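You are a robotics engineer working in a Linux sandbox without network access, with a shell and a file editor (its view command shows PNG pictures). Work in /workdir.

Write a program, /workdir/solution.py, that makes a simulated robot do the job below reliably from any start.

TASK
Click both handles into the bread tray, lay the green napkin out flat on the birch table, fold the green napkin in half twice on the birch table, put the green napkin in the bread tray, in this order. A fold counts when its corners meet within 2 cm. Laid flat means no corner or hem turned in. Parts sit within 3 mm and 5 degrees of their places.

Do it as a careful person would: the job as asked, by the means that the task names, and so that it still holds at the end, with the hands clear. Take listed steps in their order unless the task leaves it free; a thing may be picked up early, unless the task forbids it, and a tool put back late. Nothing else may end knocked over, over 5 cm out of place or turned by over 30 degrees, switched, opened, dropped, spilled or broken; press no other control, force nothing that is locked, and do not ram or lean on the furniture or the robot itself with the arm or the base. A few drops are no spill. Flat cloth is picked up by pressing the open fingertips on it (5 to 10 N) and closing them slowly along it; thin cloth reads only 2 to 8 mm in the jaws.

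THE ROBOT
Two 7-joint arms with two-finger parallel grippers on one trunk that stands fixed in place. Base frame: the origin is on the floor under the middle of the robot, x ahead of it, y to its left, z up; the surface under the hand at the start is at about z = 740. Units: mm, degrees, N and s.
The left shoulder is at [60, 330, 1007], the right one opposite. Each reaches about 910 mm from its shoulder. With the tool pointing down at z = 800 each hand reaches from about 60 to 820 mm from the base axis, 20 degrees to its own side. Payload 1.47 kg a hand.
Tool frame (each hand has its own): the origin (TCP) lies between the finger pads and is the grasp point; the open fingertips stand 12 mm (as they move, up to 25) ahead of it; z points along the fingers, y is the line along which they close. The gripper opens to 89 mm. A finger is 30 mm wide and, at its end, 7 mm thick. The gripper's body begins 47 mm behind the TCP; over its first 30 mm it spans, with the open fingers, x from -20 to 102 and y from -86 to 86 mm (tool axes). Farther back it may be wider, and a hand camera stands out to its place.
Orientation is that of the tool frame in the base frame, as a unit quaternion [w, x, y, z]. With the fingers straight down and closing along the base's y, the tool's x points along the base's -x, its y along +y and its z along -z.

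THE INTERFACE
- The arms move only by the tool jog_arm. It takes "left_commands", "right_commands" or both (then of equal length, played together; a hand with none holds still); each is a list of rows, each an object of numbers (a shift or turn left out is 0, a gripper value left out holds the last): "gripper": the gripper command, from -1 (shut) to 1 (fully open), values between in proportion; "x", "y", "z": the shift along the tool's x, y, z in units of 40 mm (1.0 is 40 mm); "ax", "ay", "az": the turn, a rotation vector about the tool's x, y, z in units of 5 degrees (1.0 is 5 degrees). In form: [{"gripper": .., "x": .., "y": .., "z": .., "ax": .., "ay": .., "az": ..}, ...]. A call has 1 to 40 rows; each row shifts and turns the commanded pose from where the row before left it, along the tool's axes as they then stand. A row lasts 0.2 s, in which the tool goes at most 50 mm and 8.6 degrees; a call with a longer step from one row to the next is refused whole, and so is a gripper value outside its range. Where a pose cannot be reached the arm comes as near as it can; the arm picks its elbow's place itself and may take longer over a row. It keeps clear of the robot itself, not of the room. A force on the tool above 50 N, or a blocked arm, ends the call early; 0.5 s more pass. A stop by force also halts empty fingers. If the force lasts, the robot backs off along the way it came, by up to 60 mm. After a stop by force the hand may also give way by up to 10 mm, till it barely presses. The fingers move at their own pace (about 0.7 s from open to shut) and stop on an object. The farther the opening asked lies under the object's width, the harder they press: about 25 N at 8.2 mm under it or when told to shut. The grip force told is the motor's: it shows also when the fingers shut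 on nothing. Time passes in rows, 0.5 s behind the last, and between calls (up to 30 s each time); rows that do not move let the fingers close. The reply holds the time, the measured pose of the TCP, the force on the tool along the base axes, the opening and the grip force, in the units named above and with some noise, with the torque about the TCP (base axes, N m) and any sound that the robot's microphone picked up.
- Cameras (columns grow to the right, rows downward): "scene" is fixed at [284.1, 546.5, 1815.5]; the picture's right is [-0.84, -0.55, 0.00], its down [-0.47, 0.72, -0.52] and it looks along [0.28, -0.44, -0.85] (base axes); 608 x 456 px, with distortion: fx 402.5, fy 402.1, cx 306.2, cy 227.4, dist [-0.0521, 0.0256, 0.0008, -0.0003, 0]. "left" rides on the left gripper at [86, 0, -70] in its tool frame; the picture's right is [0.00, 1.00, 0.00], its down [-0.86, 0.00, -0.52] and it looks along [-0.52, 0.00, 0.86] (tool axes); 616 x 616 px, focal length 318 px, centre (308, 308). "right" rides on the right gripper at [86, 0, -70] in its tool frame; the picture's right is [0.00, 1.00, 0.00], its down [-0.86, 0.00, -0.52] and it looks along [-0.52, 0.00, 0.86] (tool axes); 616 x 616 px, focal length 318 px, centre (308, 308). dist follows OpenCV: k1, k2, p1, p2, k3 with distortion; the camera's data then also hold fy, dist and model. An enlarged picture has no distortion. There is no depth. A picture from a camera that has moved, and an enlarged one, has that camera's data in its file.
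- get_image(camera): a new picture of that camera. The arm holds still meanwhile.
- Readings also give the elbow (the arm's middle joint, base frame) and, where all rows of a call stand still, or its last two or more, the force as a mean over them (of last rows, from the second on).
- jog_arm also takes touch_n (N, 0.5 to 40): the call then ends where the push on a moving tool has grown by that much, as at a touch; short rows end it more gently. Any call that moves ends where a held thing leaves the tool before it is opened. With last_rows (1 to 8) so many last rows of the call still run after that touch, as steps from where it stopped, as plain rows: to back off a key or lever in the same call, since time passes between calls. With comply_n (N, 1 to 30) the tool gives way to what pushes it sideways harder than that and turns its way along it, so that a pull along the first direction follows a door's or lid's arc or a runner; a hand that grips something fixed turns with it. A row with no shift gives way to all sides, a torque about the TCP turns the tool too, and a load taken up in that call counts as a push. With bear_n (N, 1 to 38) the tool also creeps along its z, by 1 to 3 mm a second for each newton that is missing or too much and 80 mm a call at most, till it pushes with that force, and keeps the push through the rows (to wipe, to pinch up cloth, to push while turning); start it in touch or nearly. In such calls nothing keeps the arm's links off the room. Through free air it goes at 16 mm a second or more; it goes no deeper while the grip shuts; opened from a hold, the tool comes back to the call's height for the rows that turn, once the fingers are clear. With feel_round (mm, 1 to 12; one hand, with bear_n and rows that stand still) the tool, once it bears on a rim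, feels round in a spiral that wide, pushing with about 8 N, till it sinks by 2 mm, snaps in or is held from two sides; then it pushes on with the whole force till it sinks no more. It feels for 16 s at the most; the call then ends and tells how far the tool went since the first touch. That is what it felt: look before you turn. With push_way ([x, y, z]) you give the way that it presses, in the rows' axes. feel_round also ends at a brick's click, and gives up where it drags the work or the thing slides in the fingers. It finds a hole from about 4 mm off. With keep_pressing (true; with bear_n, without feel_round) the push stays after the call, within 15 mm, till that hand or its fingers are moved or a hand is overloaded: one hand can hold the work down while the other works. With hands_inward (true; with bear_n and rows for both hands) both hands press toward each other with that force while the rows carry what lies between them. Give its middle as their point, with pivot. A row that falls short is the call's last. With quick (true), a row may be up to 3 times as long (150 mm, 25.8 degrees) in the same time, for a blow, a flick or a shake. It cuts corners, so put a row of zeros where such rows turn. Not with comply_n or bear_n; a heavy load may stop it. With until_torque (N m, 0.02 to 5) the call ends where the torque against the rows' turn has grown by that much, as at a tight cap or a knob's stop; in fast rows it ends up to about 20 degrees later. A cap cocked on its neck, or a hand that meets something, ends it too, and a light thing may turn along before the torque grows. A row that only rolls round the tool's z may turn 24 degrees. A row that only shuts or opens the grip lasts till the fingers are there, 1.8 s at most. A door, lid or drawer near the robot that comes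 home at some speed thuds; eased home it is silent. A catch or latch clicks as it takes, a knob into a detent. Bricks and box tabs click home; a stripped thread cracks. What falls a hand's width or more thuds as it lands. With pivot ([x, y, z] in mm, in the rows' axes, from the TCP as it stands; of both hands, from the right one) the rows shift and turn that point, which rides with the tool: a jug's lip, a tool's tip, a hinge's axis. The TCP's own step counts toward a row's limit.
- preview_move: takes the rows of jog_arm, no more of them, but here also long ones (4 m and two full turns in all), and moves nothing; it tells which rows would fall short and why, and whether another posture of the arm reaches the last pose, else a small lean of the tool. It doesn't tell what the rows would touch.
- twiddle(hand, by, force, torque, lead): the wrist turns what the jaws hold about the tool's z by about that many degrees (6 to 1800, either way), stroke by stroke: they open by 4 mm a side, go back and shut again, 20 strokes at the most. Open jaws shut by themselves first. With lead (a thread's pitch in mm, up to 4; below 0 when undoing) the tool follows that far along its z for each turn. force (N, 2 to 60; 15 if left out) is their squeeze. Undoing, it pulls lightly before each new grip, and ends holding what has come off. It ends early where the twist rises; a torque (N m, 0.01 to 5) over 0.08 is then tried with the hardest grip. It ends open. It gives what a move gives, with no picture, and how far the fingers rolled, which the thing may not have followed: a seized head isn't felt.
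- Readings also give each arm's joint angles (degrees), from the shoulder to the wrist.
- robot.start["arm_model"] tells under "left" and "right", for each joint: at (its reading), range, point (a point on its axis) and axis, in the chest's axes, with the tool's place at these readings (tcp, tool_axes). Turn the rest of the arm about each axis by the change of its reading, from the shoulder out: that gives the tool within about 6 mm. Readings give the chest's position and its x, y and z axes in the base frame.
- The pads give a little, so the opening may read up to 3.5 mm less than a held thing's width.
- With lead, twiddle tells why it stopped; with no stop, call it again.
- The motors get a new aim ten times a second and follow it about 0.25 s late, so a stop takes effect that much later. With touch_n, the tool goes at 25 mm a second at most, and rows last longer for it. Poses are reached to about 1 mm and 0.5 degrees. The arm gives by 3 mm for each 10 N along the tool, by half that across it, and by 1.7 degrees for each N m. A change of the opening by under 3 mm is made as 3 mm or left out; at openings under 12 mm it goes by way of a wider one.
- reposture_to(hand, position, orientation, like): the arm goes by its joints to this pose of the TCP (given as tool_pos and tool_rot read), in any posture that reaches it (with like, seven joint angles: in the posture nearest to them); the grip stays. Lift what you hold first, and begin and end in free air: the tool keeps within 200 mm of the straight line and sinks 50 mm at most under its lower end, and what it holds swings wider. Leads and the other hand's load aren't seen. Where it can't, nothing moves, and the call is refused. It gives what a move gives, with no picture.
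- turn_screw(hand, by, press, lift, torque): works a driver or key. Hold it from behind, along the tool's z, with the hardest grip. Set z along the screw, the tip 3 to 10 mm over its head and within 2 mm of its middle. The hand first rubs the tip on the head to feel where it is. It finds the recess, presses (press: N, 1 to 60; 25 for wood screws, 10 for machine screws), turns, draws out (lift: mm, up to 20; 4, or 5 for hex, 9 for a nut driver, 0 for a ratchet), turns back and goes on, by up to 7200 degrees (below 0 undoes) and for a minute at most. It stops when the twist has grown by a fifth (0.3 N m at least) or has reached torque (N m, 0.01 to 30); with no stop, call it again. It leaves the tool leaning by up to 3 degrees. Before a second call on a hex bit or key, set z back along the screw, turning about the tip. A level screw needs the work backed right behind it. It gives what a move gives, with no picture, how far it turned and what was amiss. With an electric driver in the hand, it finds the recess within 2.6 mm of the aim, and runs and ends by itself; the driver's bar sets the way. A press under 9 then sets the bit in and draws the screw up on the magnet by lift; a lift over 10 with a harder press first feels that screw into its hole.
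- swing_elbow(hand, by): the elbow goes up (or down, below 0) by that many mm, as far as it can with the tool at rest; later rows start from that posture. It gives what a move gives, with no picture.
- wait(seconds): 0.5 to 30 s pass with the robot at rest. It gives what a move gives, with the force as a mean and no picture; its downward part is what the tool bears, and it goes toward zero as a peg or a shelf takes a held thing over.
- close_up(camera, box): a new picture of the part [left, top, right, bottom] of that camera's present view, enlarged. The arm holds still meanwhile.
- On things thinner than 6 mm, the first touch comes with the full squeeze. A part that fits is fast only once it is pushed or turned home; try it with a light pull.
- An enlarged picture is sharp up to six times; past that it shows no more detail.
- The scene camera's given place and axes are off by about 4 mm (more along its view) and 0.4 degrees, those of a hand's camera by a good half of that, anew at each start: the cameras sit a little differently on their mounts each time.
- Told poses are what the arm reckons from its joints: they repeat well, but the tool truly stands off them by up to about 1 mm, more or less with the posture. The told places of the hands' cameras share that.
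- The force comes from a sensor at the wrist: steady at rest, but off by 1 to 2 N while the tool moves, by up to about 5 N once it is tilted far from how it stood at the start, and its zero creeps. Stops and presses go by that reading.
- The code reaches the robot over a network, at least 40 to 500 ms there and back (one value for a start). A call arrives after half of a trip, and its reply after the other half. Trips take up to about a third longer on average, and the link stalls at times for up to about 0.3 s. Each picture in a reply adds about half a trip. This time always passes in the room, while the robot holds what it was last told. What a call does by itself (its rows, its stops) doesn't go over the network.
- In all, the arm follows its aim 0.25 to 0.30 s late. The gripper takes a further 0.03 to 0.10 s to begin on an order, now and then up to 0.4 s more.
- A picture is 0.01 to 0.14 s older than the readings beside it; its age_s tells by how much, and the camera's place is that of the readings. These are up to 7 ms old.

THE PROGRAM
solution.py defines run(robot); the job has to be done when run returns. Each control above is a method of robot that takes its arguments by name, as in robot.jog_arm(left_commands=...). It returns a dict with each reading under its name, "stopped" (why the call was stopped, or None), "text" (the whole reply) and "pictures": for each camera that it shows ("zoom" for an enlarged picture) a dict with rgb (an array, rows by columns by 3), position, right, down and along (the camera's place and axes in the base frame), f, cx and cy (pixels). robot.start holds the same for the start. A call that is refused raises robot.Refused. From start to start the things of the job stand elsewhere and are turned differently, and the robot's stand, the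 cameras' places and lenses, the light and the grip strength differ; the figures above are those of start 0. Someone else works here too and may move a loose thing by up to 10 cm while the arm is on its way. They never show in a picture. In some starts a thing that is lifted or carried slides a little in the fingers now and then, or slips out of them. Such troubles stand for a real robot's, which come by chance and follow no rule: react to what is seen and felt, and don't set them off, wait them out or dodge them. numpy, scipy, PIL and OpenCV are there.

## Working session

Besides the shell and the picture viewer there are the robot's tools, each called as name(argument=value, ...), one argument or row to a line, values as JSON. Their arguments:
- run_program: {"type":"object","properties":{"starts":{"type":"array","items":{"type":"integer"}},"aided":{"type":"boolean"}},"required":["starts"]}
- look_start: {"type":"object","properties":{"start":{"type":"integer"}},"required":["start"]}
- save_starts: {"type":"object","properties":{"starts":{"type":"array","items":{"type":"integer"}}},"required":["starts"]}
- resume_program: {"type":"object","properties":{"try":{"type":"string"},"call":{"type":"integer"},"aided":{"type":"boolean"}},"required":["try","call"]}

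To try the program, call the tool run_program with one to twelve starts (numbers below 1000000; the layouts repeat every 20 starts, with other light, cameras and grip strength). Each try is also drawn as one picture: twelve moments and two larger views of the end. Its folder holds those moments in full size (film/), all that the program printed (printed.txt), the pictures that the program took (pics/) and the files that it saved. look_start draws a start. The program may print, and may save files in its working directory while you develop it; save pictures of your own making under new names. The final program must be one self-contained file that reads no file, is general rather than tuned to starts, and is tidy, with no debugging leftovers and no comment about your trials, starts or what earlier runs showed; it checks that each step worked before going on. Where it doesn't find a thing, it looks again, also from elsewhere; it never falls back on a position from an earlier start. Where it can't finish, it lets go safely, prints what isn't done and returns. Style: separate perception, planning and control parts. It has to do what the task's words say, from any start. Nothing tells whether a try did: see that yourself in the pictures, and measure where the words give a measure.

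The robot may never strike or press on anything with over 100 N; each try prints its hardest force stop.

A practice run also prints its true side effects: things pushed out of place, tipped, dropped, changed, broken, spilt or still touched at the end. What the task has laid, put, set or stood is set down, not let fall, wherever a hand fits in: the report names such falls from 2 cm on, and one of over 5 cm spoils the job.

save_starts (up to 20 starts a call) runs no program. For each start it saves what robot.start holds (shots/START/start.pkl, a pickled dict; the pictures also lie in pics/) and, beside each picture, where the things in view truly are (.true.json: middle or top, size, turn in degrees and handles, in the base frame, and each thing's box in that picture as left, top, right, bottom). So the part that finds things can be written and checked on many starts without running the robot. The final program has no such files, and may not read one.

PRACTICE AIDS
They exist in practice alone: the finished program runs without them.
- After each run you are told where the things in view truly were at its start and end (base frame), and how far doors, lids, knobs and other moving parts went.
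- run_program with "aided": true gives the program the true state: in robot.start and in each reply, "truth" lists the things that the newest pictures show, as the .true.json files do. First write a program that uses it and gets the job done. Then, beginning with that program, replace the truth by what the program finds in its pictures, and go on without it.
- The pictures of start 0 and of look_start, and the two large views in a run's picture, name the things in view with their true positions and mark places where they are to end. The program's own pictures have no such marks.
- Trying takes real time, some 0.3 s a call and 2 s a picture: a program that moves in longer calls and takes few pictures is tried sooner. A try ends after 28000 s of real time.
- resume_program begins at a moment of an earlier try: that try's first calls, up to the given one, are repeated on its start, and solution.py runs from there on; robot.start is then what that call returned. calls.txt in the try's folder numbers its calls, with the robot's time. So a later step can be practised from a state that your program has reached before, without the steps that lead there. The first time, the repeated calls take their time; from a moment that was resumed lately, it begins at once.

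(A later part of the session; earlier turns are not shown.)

View /workdir/tmp/m.png

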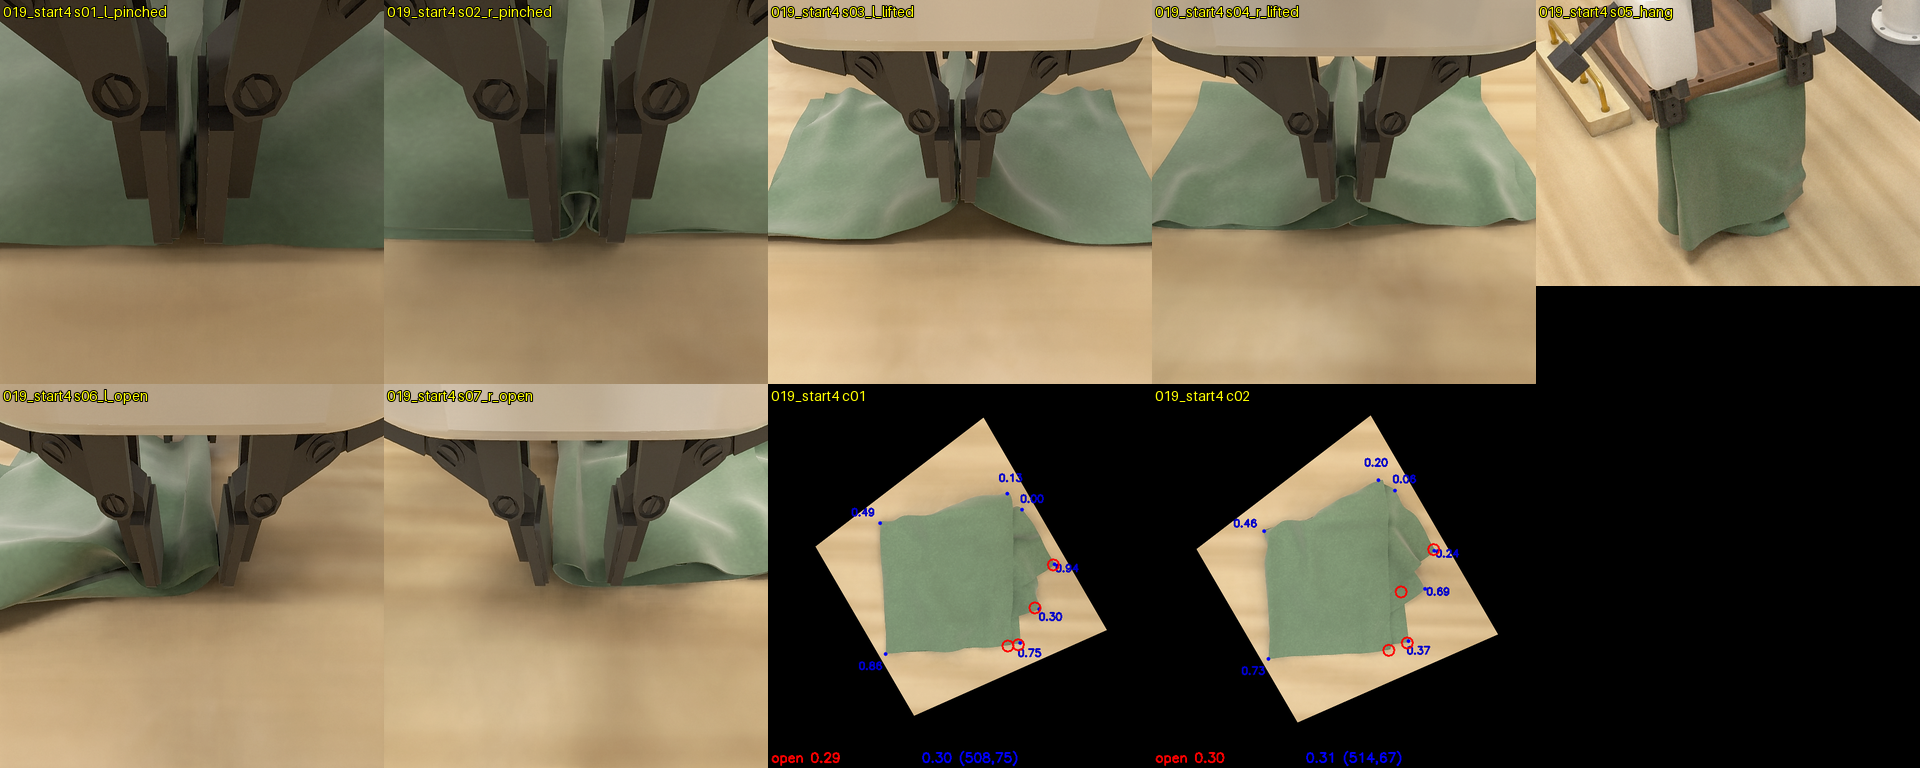

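```bash
cd /workdir && ls -R parts dev | head -60 && cat parts/00_head.py parts/10_see.py
```

```text
dev:
base.py
common.py
e1.py
e10.py
e11.py
e12.py
e13.py
e2.py
e3.py
e4.py
e5.py
e6.py
e7.py
e8.py
e9.py
mk.sh
mock.py
mont.py
sheet.py
shim.py
show.sh
t1.py
t2.py
t3.py
t4.py
t_col.py

parts:
00_head.py
10_see.py
20_plan.py
30_ctl.py
"""Fit two handles to a bread tray, then flatten, fold and put away a napkin.

The file has five parts: geometry, perception (pictures to measurements),
planning (measurements to poses), control (poses to motion) and the job.
Lengths are in mm, angles in degrees, all in the robot's base frame.
"""
import math
from dataclasses import dataclass

import cv2
import numpy as np
from scipy import ndimage
from scipy.optimize import least_squares
from scipy.spatial.transform import Rotation

HANDS = ("left", "right")
SHOULDER = {"left": np.array([60., 330., 1007.]), "right": np.array([60., -330., 1007.])}
CAMERA_IN_TOOL = np.array([86., 0., -70.])
FULL_OPENING = 88.9
FINGERTIP = 24.5        # how far the nearly shut fingertips stand ahead of the TCP
TABLE = 740.

NAPKIN = 350.           # side of the napkin


class Trouble(Exception):
    """A step that cannot be finished."""


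# ---------------------------------------------------------------- geometry
# A pose is [x, y, z, yaw, lean_x, lean_y]. The yaw is not wrapped, so that it
# tells where the wrist is in its range; at 180 the hand camera is on the far
# side. The lean is the fingers' tilt from straight down, as a vector.

def unit(v):
    v = np.asarray(v, float)
    return v / max(np.linalg.norm(v), 1e-9)


def heading(v):
    return math.degrees(math.atan2(v[1], v[0]))


def direction(degrees):
    return np.array([math.cos(math.radians(degrees)), math.sin(math.radians(degrees))])


def left_of(v):
    return np.array([-v[1], v[0]])


def nearest_turn(angle, target, period=360.):
    return angle + period * round((target - angle) / period)


def angle_between(a, b):
    return math.degrees(math.acos(np.clip(unit(a) @ unit(b), -1., 1.)))


def distance(a, b):
    return float(np.linalg.norm(np.asarray(a, float) - b))


def pose(xy, z, yaw, lean=(0., 0.)):
    return np.array([xy[0], xy[1], z, yaw, lean[0], lean[1]], float)


def lean_matrix(lean):
    return Rotation.from_rotvec([lean[1], -lean[0], 0.], degrees=True).as_matrix()


def tool_axes(p):
    turn = Rotation.from_euler("z", p[3], degrees=True).as_matrix()
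    return lean_matrix(p[4:6]) @ turn @ np.diag([-1., 1., -1.])


def fit_line(points):
    """Middle, direction (first point to last) and largest miss of a line fit."""
    middle = points.mean(0)
    along = np.linalg.svd(points - middle, full_matrices=False)[2][0]
    if along @ (points[-1] - points[0]) < 0:
        along = -along
    return middle, along, float(np.abs((points - middle) @ left_of(along)).max())


def crossing(p, u, q, v):
    """Where the line through p along u meets the line through q along v."""
    across = u @ left_of(v)
    return p + u * ((q - p) @ left_of(v)) / across if abs(across) > 1e-3 else (p + q) / 2


# -------------------------------------------------------------- perception

class Picture:
    """A hand camera's picture with its geometry and colour measures."""

    def __init__(self, data):
        self.rgb = np.asarray(data["rgb"])
        self.position = np.array(data["position"], float)
        self.axes = np.array([data["right"], data["down"], data["along"]], float)
        self.focal = data["f"]
        self.centre = np.array([data["cx"], data["cy"]]) - .5
        soft = cv2.GaussianBlur(self.rgb.astype(np.float32), (0, 0), 1.) + 4.
        self.brightness = soft.mean(2)
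        self.green = np.log(soft[..., 1] / soft[..., 0])
        self.yellow = np.log(soft[..., 1] / soft[..., 2])
        self.wood = (self.yellow > .22) & (self.green < -.07) & (self.green > -.4)
        lit = self.wood & (self.brightness > 90)
        self.wood_green = float(np.median(self.green[lit])) if lit.sum() > 2000 else -.21

    def pixels(self, points):
        local = (np.asarray(points, float) - self.position) @ self.axes.T
        return self.centre + self.focal * local[..., :2] / np.maximum(local[..., 2:], 1e-3)

    def rays(self, pixels):
        flat = (np.asarray(pixels, float) - self.centre) / self.focal
        return np.concatenate([flat, np.ones_like(flat[..., :1])], -1) @ self.axes

    def on_level(self, pixels, z):
        rays = self.rays(pixels)
        scale = (z - self.position[2]) / np.minimum(rays[..., 2:], -1e-3)
        return self.position[:2] + scale * rays[..., :2]

    def sample(self, image, xy, z):
        """The image's values at the places xy on the level z (0 outside it)."""
        xy = np.asarray(xy, float)
        uv = self.pixels(np.concatenate([xy, np.full_like(xy[..., :1], z)], -1))
        return ndimage.map_coordinates(image.astype(np.float32), [uv[..., 1], uv[..., 0]], order=1)


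def cloth_mask(picture):
    """Pixels of the largest green patch, or None."""
    excess = picture.green - picture.wood_green
    sure = (excess > .29) & (picture.yellow > .1) & (picture.brightness > 25)
    sure = ndimage.binary_opening(sure, iterations=2)
    if sure.sum() < 150:
        return None
    likely = (excess > .14) & (excess + picture.yellow > .31) & (picture.brightness > 18)
    likely &= ndimage.distance_transform_edt(~sure) < picture.focal / 18
    likely = ndimage.binary_opening(ndimage.binary_closing(np.pad(likely, 3, "edge"), iterations=2))[3:-3, 3:-3]
    labels, count = ndimage.label(likely)
    if not count:
        return None
    sizes = ndimage.sum(sure, labels, range(1, count + 1))
    return ndimage.binary_fill_holes(labels == 1 + np.argmax(sizes))


@dataclass
class Corner:
    """A point of the cloth's outline that juts out."""
    index: int              # place along the outline
    tip: np.ndarray
    ahead: np.ndarray       # directions of the two edges that leave the tip
    back: np.ndarray
    run_ahead: float        # how far these edges stay straight
    run_back: float
    angle: float
    blunt: float            # how far the outline stays short of the tip
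    crease: float           # strength of the folds seen near the tip
    clean: float            # 0 to 1: how like a bare, single corner it looks

    @property
    def inward(self):
        return unit(self.ahead + self.back)


class Cloth:
    """The napkin's outline on the table, one point a millimetre, anticlockwise."""

    def __init__(self, picture, mask, level=TABLE + 1):
        self.picture, self.mask, self.level = picture, mask, level
        contours, _ = cv2.findContours(mask.astype(np.uint8), cv2.RETR_EXTERNAL, cv2.CHAIN_APPROX_NONE)
        pixels = max(contours, key=len)[:, 0].astype(float)
        points = picture.on_level(ndimage.gaussian_filter1d(pixels, 1.2, axis=0, mode="wrap"), level)
        if cv2.contourArea(points.astype(np.float32), oriented=True) < 0:
            points = points[::-1]
        closed = np.vstack([points, points[:1]])
        run = np.r_[0, np.cumsum(np.linalg.norm(np.diff(closed, axis=0), axis=1))]
        steps = np.arange(0, run[-1], 1.)
        self.outline = np.column_stack([np.interp(steps, run, closed[:, k]) for k in (0, 1)])
        moments = cv2.moments(self.outline.astype(np.float32))
        self.area = moments["m00"]
        self.middle = np.array([moments["m10"], moments["m01"]]) / max(self.area, 1.)
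        self.creases = self._crease_image()
        self.corners = self._find_corners()

    def span(self, first, last):
        step = 1 if last >= first else -1
        return self.outline[np.arange(first, last + step, step) % len(self.outline)]

    def depth(self, xy):
        """How far the place lies inside the outline (below 0: outside)."""
        return cv2.pointPolygonTest(self.outline.astype(np.float32), (float(xy[0]), float(xy[1])), True)

    def _crease_image(self):
        """Change of log brightness per mm inside the cloth."""
        pixel = distance(self.picture.position, np.r_[self.middle, self.level]) / self.picture.focal
        inner = ndimage.binary_erosion(self.mask, iterations=int(3 + 3.5 / pixel))
        slope = ndimage.gaussian_gradient_magnitude(np.log(self.picture.brightness), .8 / pixel)
        return slope / pixel * inner

    def _straight_run(self, index, step):
        for length in range(30, int(NAPKIN) + 20, 10):
            if fit_line(self.span(index + 4 * step, index + length * step))[2] > 2.5 + length / 80:
                return length - 10.
        return NAPKIN

    def _find_corners(self):
        ahead = np.roll(self.outline, -14, 0) - self.outline
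        back = np.roll(self.outline, 14, 0) - self.outline
        inner = np.degrees(np.arctan2(ahead[:, 0] * back[:, 1] - ahead[:, 1] * back[:, 0],
                                      (ahead * back).sum(1))) % 360
        inner = ndimage.gaussian_filter1d(inner, 1., mode="wrap")
        peaks = (inner == ndimage.minimum_filter1d(inner, 25, mode="wrap")) & (inner < 150)
        return [self._describe(int(i)) for i in np.flatnonzero(peaks)]

    def _describe(self, index):
        p, ahead, miss_ahead = fit_line(self.span(index + 4, index + 26))
        q, back, miss_back = fit_line(self.span(index - 4, index - 26))
        tip = crossing(p, ahead, q, back)
        blunt = float(np.linalg.norm(self.span(index - 8, index + 8) - tip, axis=1).min())
        if blunt > 4:
            tip = self.outline[index]
        angle = angle_between(ahead, back)
        a, b = np.meshgrid(np.arange(0., 46.), np.arange(0., 46.))
        patch = (tip + a[..., None] * ahead + b[..., None] * back)[np.hypot(a, b) < 45]
        crease = float(np.percentile(self.picture.sample(self.creases, patch, self.level), 98))
        flaws = np.array([(angle - 90) / 16, max(blunt - 1.3, 0) / 1.5,
                          max(max(miss_ahead, miss_back) - .8, 0) / 1.5, min(max(crease - .02, 0) / .04, 1.4)])
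        return Corner(index, tip, ahead, back, self._straight_run(index, 1), self._straight_run(index, -1),
                      angle, blunt, crease, float(1 / (1 + flaws @ flaws)))
```

```bash
cd /workdir && cat parts/20_plan.py parts/30_ctl.py dev/common.py dev/shim.py dev/mk.sh dev/show.sh
```

```text
# ---------------------------------------------------------------- planning

REACH = 628.            # farthest that the wrist may be from the shoulder


def wrist_distance(hand, p):
    along = tool_axes(p)[:, 2]
    offset = p[:3] - 247. * along - SHOULDER[hand]
    height = offset @ along
    return math.hypot(height, np.linalg.norm(offset - height * along) - 76.)


def outward(hand, xy):
    return unit(np.asarray(xy[:2], float) - SHOULDER[hand][:2])


def easy_yaw(hand, xy):
    """The yaw in the middle of the wrist's range."""
    return 180. + heading(outward(hand, xy))


def leaned_to_reach(hand, p):
    """The pose with its fingers tilted outward just enough for the arm to get there."""
    p = p.copy()
    for _ in range(60):
        if wrist_distance(hand, p) <= REACH:
            break
        p[4:6] += outward(hand, p)
    return p


def path_through(poses, step=48., turn=8.):
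    """Row by row from the first pose through the others."""
    rows = []
    for a, b in zip(poses[:-1], poses[1:]):
        swing = Rotation.from_matrix(tool_axes(a).T @ tool_axes(b)).magnitude()
        count = max(1, math.ceil(distance(a[:3], b[:3]) / step),
                    math.ceil(max(distance(a[3:], b[3:]), math.degrees(swing)) / turn))
        rows += [a + (b - a) * (i + 1) / count for i in range(count)]
    return rows


def viewing_pose(hand, xy, away, yaw=None, tilt=0.):
    """A pose from which the hand camera sees xy above its fingers, as steeply as it can."""
    yaw = easy_yaw(hand, xy) if yaw is None else yaw
    side = -direction(yaw)
    while True:
        p = pose(xy, TABLE, yaw, side * (15. + tilt))
        ray = lean_matrix(side * tilt) @ [0., 0., -1.]
        p[:3] -= away * ray + tool_axes(p) @ CAMERA_IN_TOOL
        if wrist_distance(hand, p) < REACH - 8 or tilt > 45:
            return p
        tilt += 3.


# ----------------------------------------------------------------- control

def grip_value(opening):
    return float(np.clip(2 * opening / FULL_OPENING - 1, -1, 1))


class Arms:
    """Moves the hands to poses in the base frame and takes their pictures."""

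    def __init__(self, robot):
        self.robot = robot
        self.reading = robot.start

    def call(self, name, **arguments):
        reply = getattr(self.robot, name)(**arguments)
        if "time" in reply:
            self.reading = reply
        return reply

    def axes(self, hand):
        w, x, y, z = self.reading[hand + "_tool_rot"]
        return Rotation.from_quat([x, y, z, w]).as_matrix()

    def pose(self, hand):
        place, axes = self.reading[hand + "_tool_pos"], self.axes(hand)
        lean = unit(axes[:2, 2]) * angle_between(axes[:, 2], [0, 0, -1])
        yaw = heading(-(lean_matrix(lean).T @ axes)[:, 0])
        wrist = self.reading[hand + "_joint angles"][6] * (1 if hand == "left" else -1)
        return pose(place, place[2], nearest_turn(yaw, easy_yaw(hand, place) + wrist), lean)

    def gap(self, hand):
        return self.reading[hand + "_finger_gap"]

    def force(self, hand):
        return np.array(self.reading.get(hand + "_mean force", self.reading[hand + "_ft_force"]))

    def _rows(self, hand, path, opening):
        rows, last = [], self.pose(hand)
        for p in path:
            axes = tool_axes(last)
            shift = axes.T @ (p[:3] - last[:3]) / 40
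            turn = Rotation.from_matrix(axes.T @ tool_axes(p)).as_rotvec(degrees=True) / 5
            rows.append(dict(zip(("x", "y", "z", "ax", "ay", "az"), map(float, np.r_[shift, turn]))))
            last = p
        if opening is not None:
            rows[0]["gripper"] = grip_value(opening)
        return rows

    def jog(self, rows, **options):
        """Play the hands' rows; returns why they were stopped, or None."""
        for first in range(0, max(map(len, rows.values())), 40):
            commands = {hand + "_commands": r[first:first + 40] for hand, r in rows.items()}
            stopped = self.call("jog_arm", **commands, **options)["stopped"]
            if stopped:
                return stopped
        return None

    def move(self, goals, step=48., turn=8., opening=None, **options):
        """Take each hand through its list of poses; the hands keep in step."""
        routes = {hand: [self.pose(hand)] + list(np.atleast_2d(g)) for hand, g in goals.items()}
        legs = max(map(len, routes.values())) - 1
        paths = {hand: [] for hand in routes}
        for k in range(legs):
            ends = {hand: (r[min(k, len(r) - 1)], r[min(k + 1, len(r) - 1)]) for hand, r in routes.items()}
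            count = max(len(path_through(e, step, turn)) for e in ends.values())
            for hand, (a, b) in ends.items():
                paths[hand] += [a + (b - a) * (i + 1) / count for i in range(count)]
        openings = opening if isinstance(opening, dict) else dict.fromkeys(goals, opening)
        return self.jog({hand: self._rows(hand, path, openings.get(hand)) for hand, path in paths.items()}, **options)

    def shifted(self, hand, x=0., y=0., z=0.):
        return self.pose(hand) + [x, y, z, 0, 0, 0]

    def grip(self, hands, openings, **options):
        rows = [{"gripper": grip_value(opening)} for opening in openings]
        return self.jog(dict.fromkeys(hands, rows), **options)

    def wait(self, seconds):
        self.call("wait", seconds=seconds)

    def picture(self, hand):
        return Picture(self.call("get_image", camera=hand)["pictures"][hand])

    def close_up(self, hand, pixels, margin=12):
        """An enlarged picture of the square around these pixels."""
        low, high = np.min(pixels, 0), np.max(pixels, 0)
        size = int(np.clip((high - low).max() + 2 * margin, 100, 616))
        left, top = np.clip((low + high - size) / 2, 0, 616 - size).astype(int).tolist()
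        reply = self.call("close_up", camera=hand, box=[left, top, left + size, top + size])
        return Picture(reply["pictures"]["zoom"])


PARK = {"right": pose([380, -330], 1020, 190), "left": pose([380, 380], 1020, 170)}
def see(arms, hand, xy, tag="", other=None, away=540., yaw=None):
    goals = {hand: viewing_pose(hand, xy, away, yaw)}
    goals.update(other or {})
    arms.move(goals, opening={hand: FULL_OPENING})
    pic = arms.picture(hand)
    mask = cloth_mask(pic)
    pic = arms.close_up(hand, np.argwhere(mask)[:, ::-1])
    c = Cloth(pic, cloth_mask(pic))
    note_cloth(c, tag)
    return c
_snaps = [0]
def snap(arms, cam, point, size, tag=""):
    if cam == "scene":
        d = SCENE[0]; W, H = 608, 456
    else:
        R = arms.axes(cam); W = H = 616
        d = dict(position=np.array(arms.reading[cam + "_tool_pos"]) + R @ CAMERA_IN_TOOL, right=R[:, 1], down=R @ [-.856, 0, -.517], along=R @ [-.517, 0, .856], f=318., cx=308., cy=308.)
    loc = np.array([d["right"], d["down"], d["along"]]) @ (np.asarray(point[:3], float) - d["position"])
    u = np.array([d["cx"], d["cy"]]) + d["f"] * loc[:2] / loc[2]
    s = int(np.clip(d["f"] * size / loc[2], 40, H))
    l, t = int(np.clip(u[0] - s / 2, 0, W - s)), int(np.clip(u[1] - s / 2, 0, H - s))
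    im = arms.call("close_up", camera=cam, box=[l, t, l + s, t + s])["pictures"]["zoom"]["rgb"]
    _snaps[0] += 1
    im = (255 * (np.asarray(im) / 255.) ** .7).astype(np.uint8)
    if d["down"][2] > .5: im = im[::-1, ::-1]
    cv2.imwrite("s%02d_%s.png" % (_snaps[0], tag), im[..., ::-1])
SCENE = []
def tips(arms, hand):
    return np.array(arms.reading[hand + "_tool_pos"]) + arms.axes(hand)[:, 2] * 20
def own(arms, hands, tag, size=110):
    for h in hands: snap(arms, h, tips(arms, h), size, h[0] + "_" + tag)
def pinch(arms, grasps, force=7., z=769., steps=7, moving=1.):
    """grasps: hand -> (inner xy, outer xy, target yaw)"""
    mid = {h: (a + b) / 2 for h, (a, b, _) in grasps.items()}
    yaws = {h: nearest_turn(heading(b - a) + 90, t, 180) for h, (a, b, t) in grasps.items()}
    width = {h: distance(a, b) for h, (a, b, _) in grasps.items()}
    arms.move({h: [pose(mid[h], max(arms.pose(h)[2] - 150, min(arms.pose(h)[2], 860)), yaws[h]), pose(mid[h], 790, yaws[h])] for h in grasps}, opening=width)
    arms.move({h: pose(mid[h], z, yaws[h]) for h in grasps}, step=12)
    for h in grasps: assert distance(arms.pose(h)[:2], mid[h]) < 6
    rows = {}
    for h, (a, b, _) in grasps.items():
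        s = np.sign(arms.axes(h)[:2, 1] @ (a - b)) * moving
        ws = np.linspace(width[h], 0, steps + 1)
        rows[h] = [{}] * 6 + [{"gripper": grip_value(w), "y": float(s * width[h] / 2 / steps / 40), "z": float((touch_z(v) - touch_z(w)) / 40)} for v, w in zip(ws[:-1], ws[1:])] + [{}]
    arms.jog(rows, bear_n=force)
    return [h for h in grasps if arms.gap(h) < .8]
def nearest_corner(c, xy):
    return min(c.corners, key=lambda k: distance(k.tip, xy))
def both(arms, fn, legs, **kw):
    ps = [fn(*l) for l in legs]
    return arms.move({h: [p[h] for p in ps] for h in HANDS}, **kw)
def grasp_at(tip, hem, inn, kind):
    """hem: along the held hem into the cloth; inn: along the side hem"""
    if kind == "along": return tip + 46 * hem + 2 * inn, tip + 5 * hem + 2 * inn
    if kind == "across": return tip + 46 * inn + 2 * hem, tip + 5 * inn + 2 * hem
    if kind == "diag": d = unit(hem + inn); return tip + 36 * d, tip + 5 * d
def unpinch(arms, outs, width=44., force=4., steps=6):
    """outs: hand -> direction in which the moving finger goes"""
    rows = {}
    for h, out in outs.items():
        s = np.sign(arms.axes(h)[:2, 1] @ out)
        rows[h] = [{}] * 4 + [{"gripper": grip_value(w), "y": float(s * width / 2 / steps / 40)} for w in np.linspace(0, width, steps + 1)[1:]] + [{}]
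    arms.jog(rows, bear_n=force)
def true_corners():
    return np.array(_truth("green napkin")[0]["own_corners"])
def side_pose(point, az, away=220.):
    return pose(np.asarray(point[:2]) - away * direction(az), 815, az, 45 * direction(az))
def corners_now(arms, hand, tag):
    arms.picture(hand)
    t = _truth("green napkin")
    print("c--", tag, t and np.array(t[0]["own_corners"]).astype(int).tolist(), t and (t[0]["lies_open"], t[0]["top_z"]))
    return true_corners()
def touch_z(w):
    return float(np.interp(w, [5, 20, 40, 60, 75, 89], [764.1, 764.7, 763.6, 760.6, 756.6, 751.8]))
def wide_pinch(arms, hand, inner, outer, target, layers=2, moving=0., force=8., floor=0.):
    mid = (inner + outer) / 2; w = distance(inner, outer); yaw = nearest_turn(heading(outer - inner) + 90, target, 180)
    z = touch_z(w) + 1.5 * layers + floor
    arms.move({hand: [pose(mid, 880, yaw), pose(mid, z + 20, yaw)]}, opening=w)
    arms.move({hand: pose(mid, z + 2, yaw)}, step=12)
    s = np.sign(arms.axes(hand)[:2, 1] @ (inner - outer)) * moving
    ws = np.linspace(w, 0, int(w / 6) + 1)
    rows = [{}] * 6 + [{"gripper": grip_value(b), "y": float(s * (a - b) / 2 / 40), "z": float((touch_z(a) - touch_z(b)) / 40)} for a, b in zip(ws[:-1], ws[1:])] + [{}]
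    arms.jog({hand: rows}, bear_n=force)
    return yaw
def wide_unpinch(arms, hand, w, out=None, layers=2, press=1.):
    s = 0 if out is None else np.sign(arms.axes(hand)[:2, 1] @ out)
    p = arms.pose(hand); p[2] = touch_z(8) + 1.5 * layers - press
    arms.move({hand: p}, step=8)
    ws = np.linspace(4, w, int(w / 6) + 1)
    rows = [{"gripper": grip_value(b), "y": float(s * (b - a) / 2 / 40), "z": float((touch_z(a) - touch_z(b)) / 40)} for a, b in zip(ws[:-1], ws[1:])] + [{}]
    arms.jog({hand: rows})
def pressed_open(arms, outs, width=44., force=6., step=6., mode="pos"):
    """Press, then open with the inner finger still (outs: hand -> direction or None)."""
    hands = list(outs)
    arms.jog({h: [{}] * 7 for h in hands}, bear_n=force, keep_pressing=True)
    ws = np.linspace(6, width, int(width / step) + 1)
    rows = {}
    for h, out in outs.items():
        s = 0 if out is None else np.sign(arms.axes(h)[:2, 1] @ out)
        sink = force * .3 if mode == "pos" else 0
        rows[h] = [{"gripper": grip_value(b), "y": float(s * (b - a) / 2 / 40), "z": float((touch_z(a) - touch_z(b)) / 40)} for a, b in zip(ws[:-1], ws[1:])] + [{}] * 2
    if mode == "pos": arms.jog(rows)
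    else: arms.jog(rows, bear_n=force)


# ---- development shim
import sys, time, pickle, traceback
class _Dbg:
    n = 0
    truth = None
    arms = None
def _truth(name):
    return [t for t in (_Dbg.truth or []) if t["name"] == name]
_call = Arms.call
def _logged(self, name, **a):
    _Dbg.arms = self
    _Dbg.calls = getattr(_Dbg, "calls", 0) + 1
    r = _call(self, name, **a)
    if r.get("truth") is not None: _Dbg.truth = r["truth"]
    if name not in ("get_image", "close_up", "preview_move"):
        extra = [l for l in r["text"].split("\n") if not l.startswith(("left_", "right_", "chest", "time", "left joints", "right joints"))]
        hs = [h for h in HANDS if h + "_commands" in a or a.get("hand") == h] or HANDS
        print("    #%d t=%.1f %s %s" % (_Dbg.calls, r["time"], name, {k: v for k, v in a.items() if "commands" not in k} or ""),
              *["| %s %s F%s g%.1f/%.0f" % (h[0], np.round(self.pose(h), 1).tolist(), np.round(self.force(h), 1).tolist(), self.gap(h), r[h + "_gripper_force"]) for h in hs], *extra)
    return r
Arms.call = _logged
def draw_cloth(c, name, truth=None, marks=()):
    S = .8; half = 250
    g = np.arange(-half, half, S); m = c.middle
    X, Y = np.meshgrid(m[0] - g, m[1] - g, indexing="ij")
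    uv = c.picture.pixels(np.dstack([X, Y, np.full_like(X, c.level)])).astype(np.float32)
    im = cv2.remap((255 * (c.picture.rgb / 255.) ** .7).astype(np.uint8), uv[..., 0], uv[..., 1], cv2.INTER_CUBIC)
    px = lambda q: (int((m[1] - q[1] + half) / S), int((m[0] - q[0] + half) / S))
    for k in c.corners:
        cv2.circle(im, px(k.tip), 3, (0, 0, 255), -1)
        cv2.putText(im, "%.2f" % k.clean, px(k.tip - 22 * k.inward + [-4, 20]), 0, .55, (0, 0, 200), 2)
    if truth:
        for k, q in enumerate(truth["own_corners"]):
            u = px(c.picture.on_level(c.picture.pixels(q), c.level))
            cv2.circle(im, u, 9, (255, 0, 0), 2)
        cv2.putText(im, "open %.2f" % truth["lies_open"], (5, im.shape[0] - 10), 0, .7, (255, 0, 0), 2)
    cv2.putText(im, "%.2f (%d,%d)" % (c.area / NAPKIN ** 2, *m), (250, im.shape[0] - 10), 0, .7, (0, 0, 255), 2)
    for q in marks: cv2.drawMarker(im, px(q), (255, 255, 0), 0, 14, 2)
    cv2.imwrite(name, im[..., ::-1])
_pinit = Picture.__init__
def _pkeep(self, data):
    _pinit(self, data); self.data = data
Picture.__init__ = _pkeep
def note_cloth(c, tag=""):
    _Dbg.n += 1
    t = (_truth("green napkin") or [None])[0]
    name = "c%02d" % _Dbg.n
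    pickle.dump((c.picture.data, t, c.level), open(name + ".pkl", "wb"))
    draw_cloth(c, name + ".png", t)
    print(name, tag, "area %.2f" % (c.area / NAPKIN ** 2), "true", t and np.array(t["own_corners"]).astype(int).tolist(), t and t["lies_open"])
_run = run
def run(robot):
    out = sys.stdout
    sys.stdout = open("log.txt", "w", buffering=1)
    _Dbg.truth = robot.start.get("truth")
    t0 = time.time()
    try:
        _run(robot)
    except Exception:
        print(traceback.format_exc()); print(traceback.format_exc()[-400:], file=out)
    finally:
        sys.stdout.close(); sys.stdout = out
        print("real %d s;" % (time.time() - t0), *[l for l in open("log.txt").read().split("\n") if l.startswith("!")])
#!/bin/bash
cd /workdir; cat parts/00_head.py parts/1*.py parts/2*.py parts/3*.py "$@" dev/shim.py > solution.py; python3 -c "import ast;ast.parse(open('solution.py').read())"; date
#!/bin/bash
# show.sh RUNDIR cols size : raw cloth close-ups and snapshots in time order
cd /workdir; python3 - "$@" <<'PY'
import sys,glob,os,pickle,numpy as np
from PIL import Image
sys.path.insert(0,'dev'); from mont import mont
d=sys.argv[1]; skip=int(sys.argv[4]) if len(sys.argv)>4 else 0
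fs=sorted(glob.glob(d+'/[sc][0-9]*.png'),key=os.path.getmtime)[skip:]
mont(fs,'tmp/m.png',int(sys.argv[2]),int(sys.argv[3]))
PY
```

```bash
cd /workdir && cat dev/e5.py dev/e7.py dev/e9.py
```

```text
PARK = {"right": pose([380, -330], 1020, 190), "left": pose([380, 380], 1020, 170)}
Y0 = 70.
def see(arms, hand, xy, tag="", other=None):
    goals = {hand: viewing_pose(hand, xy, 500.)}
    goals.update(other or {})
    arms.move(goals)
    pic = arms.picture(hand)
    mask = cloth_mask(pic)
    pic = arms.close_up(hand, np.argwhere(mask)[:, ::-1])
    c = Cloth(pic, cloth_mask(pic))
    note_cloth(c, tag)
    return c

def pinch(arms, grasps, width=32.):
    """grasps: hand -> (xy, yaw)"""
    arms.move({h: [pose(xy, max(arms.pose(h)[2] - 150, 860), yaw), pose(xy, 830, yaw), pose(xy, 790, yaw)] for h, (xy, yaw) in grasps.items()}, opening=width)
    arms.move({h: pose(xy, 771, yaw) for h, (xy, yaw) in grasps.items()}, step=12)
    arms.jog({h: [{}] * 3 for h in grasps}, bear_n=7, keep_pressing=True)
    arms.grip(grasps, list(np.linspace(width, 0, 6)[1:]) + [0], bear_n=7)
    for _ in range(3):
        if all(arms.reading[h + "_gripper_force"] > 17 for h in grasps): break
        arms.grip(grasps, [0])
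    return all(arms.gap(h) > .8 for h in grasps)

def corner_grasp(hand, k, target):
    return k.tip + 19 * k.inward, nearest_turn(heading(k.inward) + 90, target, 180)

def trail_out(arms, yaw):
    L = lambda p: leaned_to_reach("left", p)
    here = arms.pose("left")
    arms.move({"left": [L(pose(here, max(here[2], 900), here[3])), L(pose([430, 60], 1245, yaw)), L(pose([430, -110], 1245, yaw))]})
    arms.wait(.5)
    arms.move({"left": [L(pose([430, -30], 1215, yaw)), L(pose([430, 170], 1020, yaw)), pose([430, 340], 860, yaw), pose([430, 400], 850, yaw)]}, step=36)

def spread(arms):
    a, b = arms.pose("left"), arms.pose("right")
    d = distance(a[:2], b[:2]); turn = nearest_turn(90 - heading(a[:2] - b[:2]), 0)
    at = lambda x, z, d: {h: leaned_to_reach(h, pose([x, Y0 + s * d / 2], z, p[3] + turn)) for h, s, p in (("left", 1, a), ("right", -1, b))}
    up = at(400, 1140, d - 15)
    arms.move({h: [leaned_to_reach(h, pose(p, 900, p[3])), up[h]] for h, p in (("left", a), ("right", b))}, step=40)
    arms.move(at(400, 1140, 480), step=5, touch_n=2.5)
    d = distance(arms.pose("left")[:2], arms.pose("right")[:2])
    print("stretched to", d)
    d -= 8
    arms.move(at(250, 1130, d), step=30)
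    arms.wait(.5)
    legs = [at(310, 1090, d), at(610, 800, d), at(660, 770, d)]
    arms.move({h: [l[h] for l in legs] for h in HANDS}, step=36)
    arms.grip(HANDS, [40])
    arms.move({h: arms.shifted(h, z=110) for h in HANDS})

def best_pair(c):
    best = None
    for i, p in enumerate(c.corners):
        for q in c.corners:
            if p is q: continue
            path = (q.index - p.index) % len(c.outline)
            d = distance(p.tip, q.tip)
            if not (200 < d < NAPKIN + 15 and path < NAPKIN + 40): continue
            if angle_between(p.ahead, q.tip - p.tip) > 35 or angle_between(q.back, p.tip - q.tip) > 35: continue
            l, r = (p, q) if p.tip[1] > q.tip[1] else (q, p)
            if abs(heading(l.tip - r.tip) - 90) > 55: continue
            if wrist_distance("left", pose(l.tip, 765, 180)) > REACH or wrist_distance("right", pose(r.tip, 765, 180)) > REACH: continue
            s = min(p.clean, q.clean) + .3 * max(p.clean, q.clean) + (.2 if c.middle[0] > p.tip[0] else 0)
            if min(p.clean, q.clean) > .25 and (best is None or s > best[0]): best = (s, l, r)
    return best

def run(robot):
    arms = Arms(robot)
    c = see(arms, "left", [520, 270], "start", {"right": PARK["right"]})
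    spreads = 0
    for it in range(6):
        if arms.reading["time"] > 170: break
        pair = best_pair(c)
        if pair:
            _, l, r = pair
            print("pair", l.tip, r.tip, l.clean, r.clean)
            turn = 90 - heading(l.tip - r.tip)
            ok = pinch(arms, {"left": corner_grasp("left", l, 170 - turn), "right": corner_grasp("right", r, 190 - turn)})
            spread(arms)
            c = see(arms, "left", [490, Y0], "spread", {"right": PARK["right"]})
            if c.area > .95 * NAPKIN ** 2: break
            continue
        k = max(c.corners, key=lambda k: k.clean + distance(k.tip, c.middle) / 500)
        print("single", k.tip, k.clean)
        if not pinch(arms, {"left": corner_grasp("left", k, 170)}):
            arms.move({"left": arms.shifted("left", z=100)}, opening=40)
            c = see(arms, "left", c.middle, "missed"); continue
        for j, yaw in enumerate((180, 270, 90)):
            trail_out(arms, yaw)
            held = arms.pose("left")[:2]
            c = see(arms, "right", [430, 130], "wedge")
            far = max(distance(k.tip, held) for k in c.corners)
            side = [k for k in c.corners if 240 < distance(k.tip, held) < 345]
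            print("far", far, [(round(distance(k.tip, held)), round(k.clean, 2)) for k in c.corners])
            if far < 345: side = []; break
            if side and max(k.clean for k in side) > .5: break
            if j < 2: arms.move({"right": PARK["right"]})
        if not side:
            arms.move({"left": pose([430, 340], 790, yaw), "right": PARK["right"]})
            arms.grip(["left"], [40])
            arms.move({"left": arms.shifted("left", z=100)})
            c = see(arms, "left", [430, 170], "short"); continue
        k = max(side, key=lambda k: k.clean + abs(k.tip[0] - 430) / 400)
        print("second", k.tip, k.clean)
        pinch(arms, {"right": corner_grasp("right", k, 190)})
        spread(arms)
        c = see(arms, "left", [490, Y0], "spread", {"right": PARK["right"]})
        if c.area > .95 * NAPKIN ** 2: break
def run(robot):
    arms = Arms(robot)
    SCENE.append(arms.call("get_image", camera="scene")["pictures"]["scene"])
    c = see(arms, "left", [490, 90], "begin", {"right": PARK["right"]})
    l, r = nearest_corner(c, c.middle + [-170, 170]), nearest_corner(c, c.middle + [-170, -170])
    hem = unit(l.tip - r.tip); inn = -left_of(hem)
    g = {"left": (*grasp_at(l.tip, -hem, inn, "along"), 180.), "right": (*grasp_at(r.tip, hem, inn, "along"), 180.)}
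    assert not pinch(arms, g)
    d = distance(arms.pose("left")[:2], arms.pose("right")[:2])
    at = lambda x, z: {h: leaned_to_reach(h, pose([x, 80 + s * d / 2], z, 180)) for h, s in (("left", 1), ("right", -1))}
    both(arms, at, [(420, 850), (560, 1150)], step=36)
    arms.wait(1)
    snap(arms, "scene", [580, 80, 830], 400, "hang")
    both(arms, at, [(720, 1130), (690, 1075), (390, 800), (300, 772)], step=30)
    snap(arms, "scene", [470, 80, 740], 500, "down")
    arms.move(at(298, 768), step=10)
    unpinch(arms, {"left": [0, 1], "right": [0, -1]})
    own(arms, HANDS, "open")
    arms.move({h: arms.shifted(h, z=110) for h in HANDS})
    c = see(arms, "left", [470, 80], "relaid", {"right": PARK["right"]})
    if c.area < .93 * NAPKIN ** 2: return
    k = [nearest_corner(c, c.middle + o).tip for o in ([-170, 170], [170, 170], [170, -170], [-170, -170])]
    a, b = (k[0] + k[1]) / 2, (k[2] + k[3]) / 2
    u = unit(a - b); v = -left_of(u)
    a, b = a - 16 * u, b + 16 * u
    assert not pinch(arms, {"left": (a - 22 * v, a + 22 * v, 270.), "right": (b - 22 * v, b + 22 * v, 90.)}, moving=0)
    own(arms, HANDS, "ridge")
    d = distance(a, b)
    x0 = (a[0] + b[0]) / 2
    at = lambda x, z: {h: pose([x, 80 + s * d / 2], z, y) for h, s, y in (("left", 1, 270), ("right", -1, 90))}
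    both(arms, at, [(x0, 850), (x0, 945)], step=20)
    snap(arms, "scene", [x0, 80, 830], 500, "hang")
    both(arms, at, [(x0 + 30, 925), (x0 + 160, 800), (x0 + 200, 772)], step=20)
    own(arms, HANDS, "down")
    arms.grip(HANDS, [20, 40, 60])
    arms.move({h: arms.shifted(h, z=110) for h in HANDS})
    c = see(arms, "left", [x0 + 100, 80], "fold1", {"right": PARK["right"]})
def run(robot):
    arms = Arms(robot)
    SCENE.append(arms.call("get_image", camera="scene")["pictures"]["scene"])
    C = true_corners()[:, :2]
    l, r = C[2], C[1]
    hem = unit(l - r); inn = -left_of(hem)
    arms.move({"left": pose([330, 230], 950, 10), "right": pose([330, -70], 950, 350)})
    g = {"left": (*grasp_at(l, -hem, inn, "along"), 0.), "right": (*grasp_at(r, hem, inn, "along"), 360.)}
    assert not pinch(arms, g)
    d = distance(arms.pose("left")[:2], arms.pose("right")[:2]) + 4
    Y = 40
    at = lambda x, z: {h: leaned_to_reach(h, pose([x, Y + s * d / 2], z, y)) for h, s, y in (("left", 1, 0), ("right", -1, 360))}
    both(arms, at, [(350, 850), (450, 1140), (260, 1135)], step=36)
    arms.wait(.5)
    both(arms, at, [(330, 1100), (620, 850), (670, 820)], step=30)
    snap(arms, "scene", [470, Y, 740], 520, "out")
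    corners_now(arms, "left", "out")
    both(arms, at, [(640, 870), (560, 910), (450, 880)], step=25)
    C = corners_now(arms, "left", "over")
    own(arms, HANDS, "over", 300)
    x = (C[0, 0] + C[3, 0] - 28) / 2 + 2
    both(arms, at, [(x + 25, 800), (x, 775)], step=15)
    own(arms, HANDS, "down", 160)
    arms.move(at(x, 769), step=10)
    unpinch(arms, {"left": [0, 1], "right": [0, -1]})
    own(arms, HANDS, "open", 160)
    arms.move({h: arms.shifted(h, z=110) for h in HANDS})
    c = see(arms, "left", [x + 90, Y], "fold1", {"right": PARK["right"]}, away=450)
```

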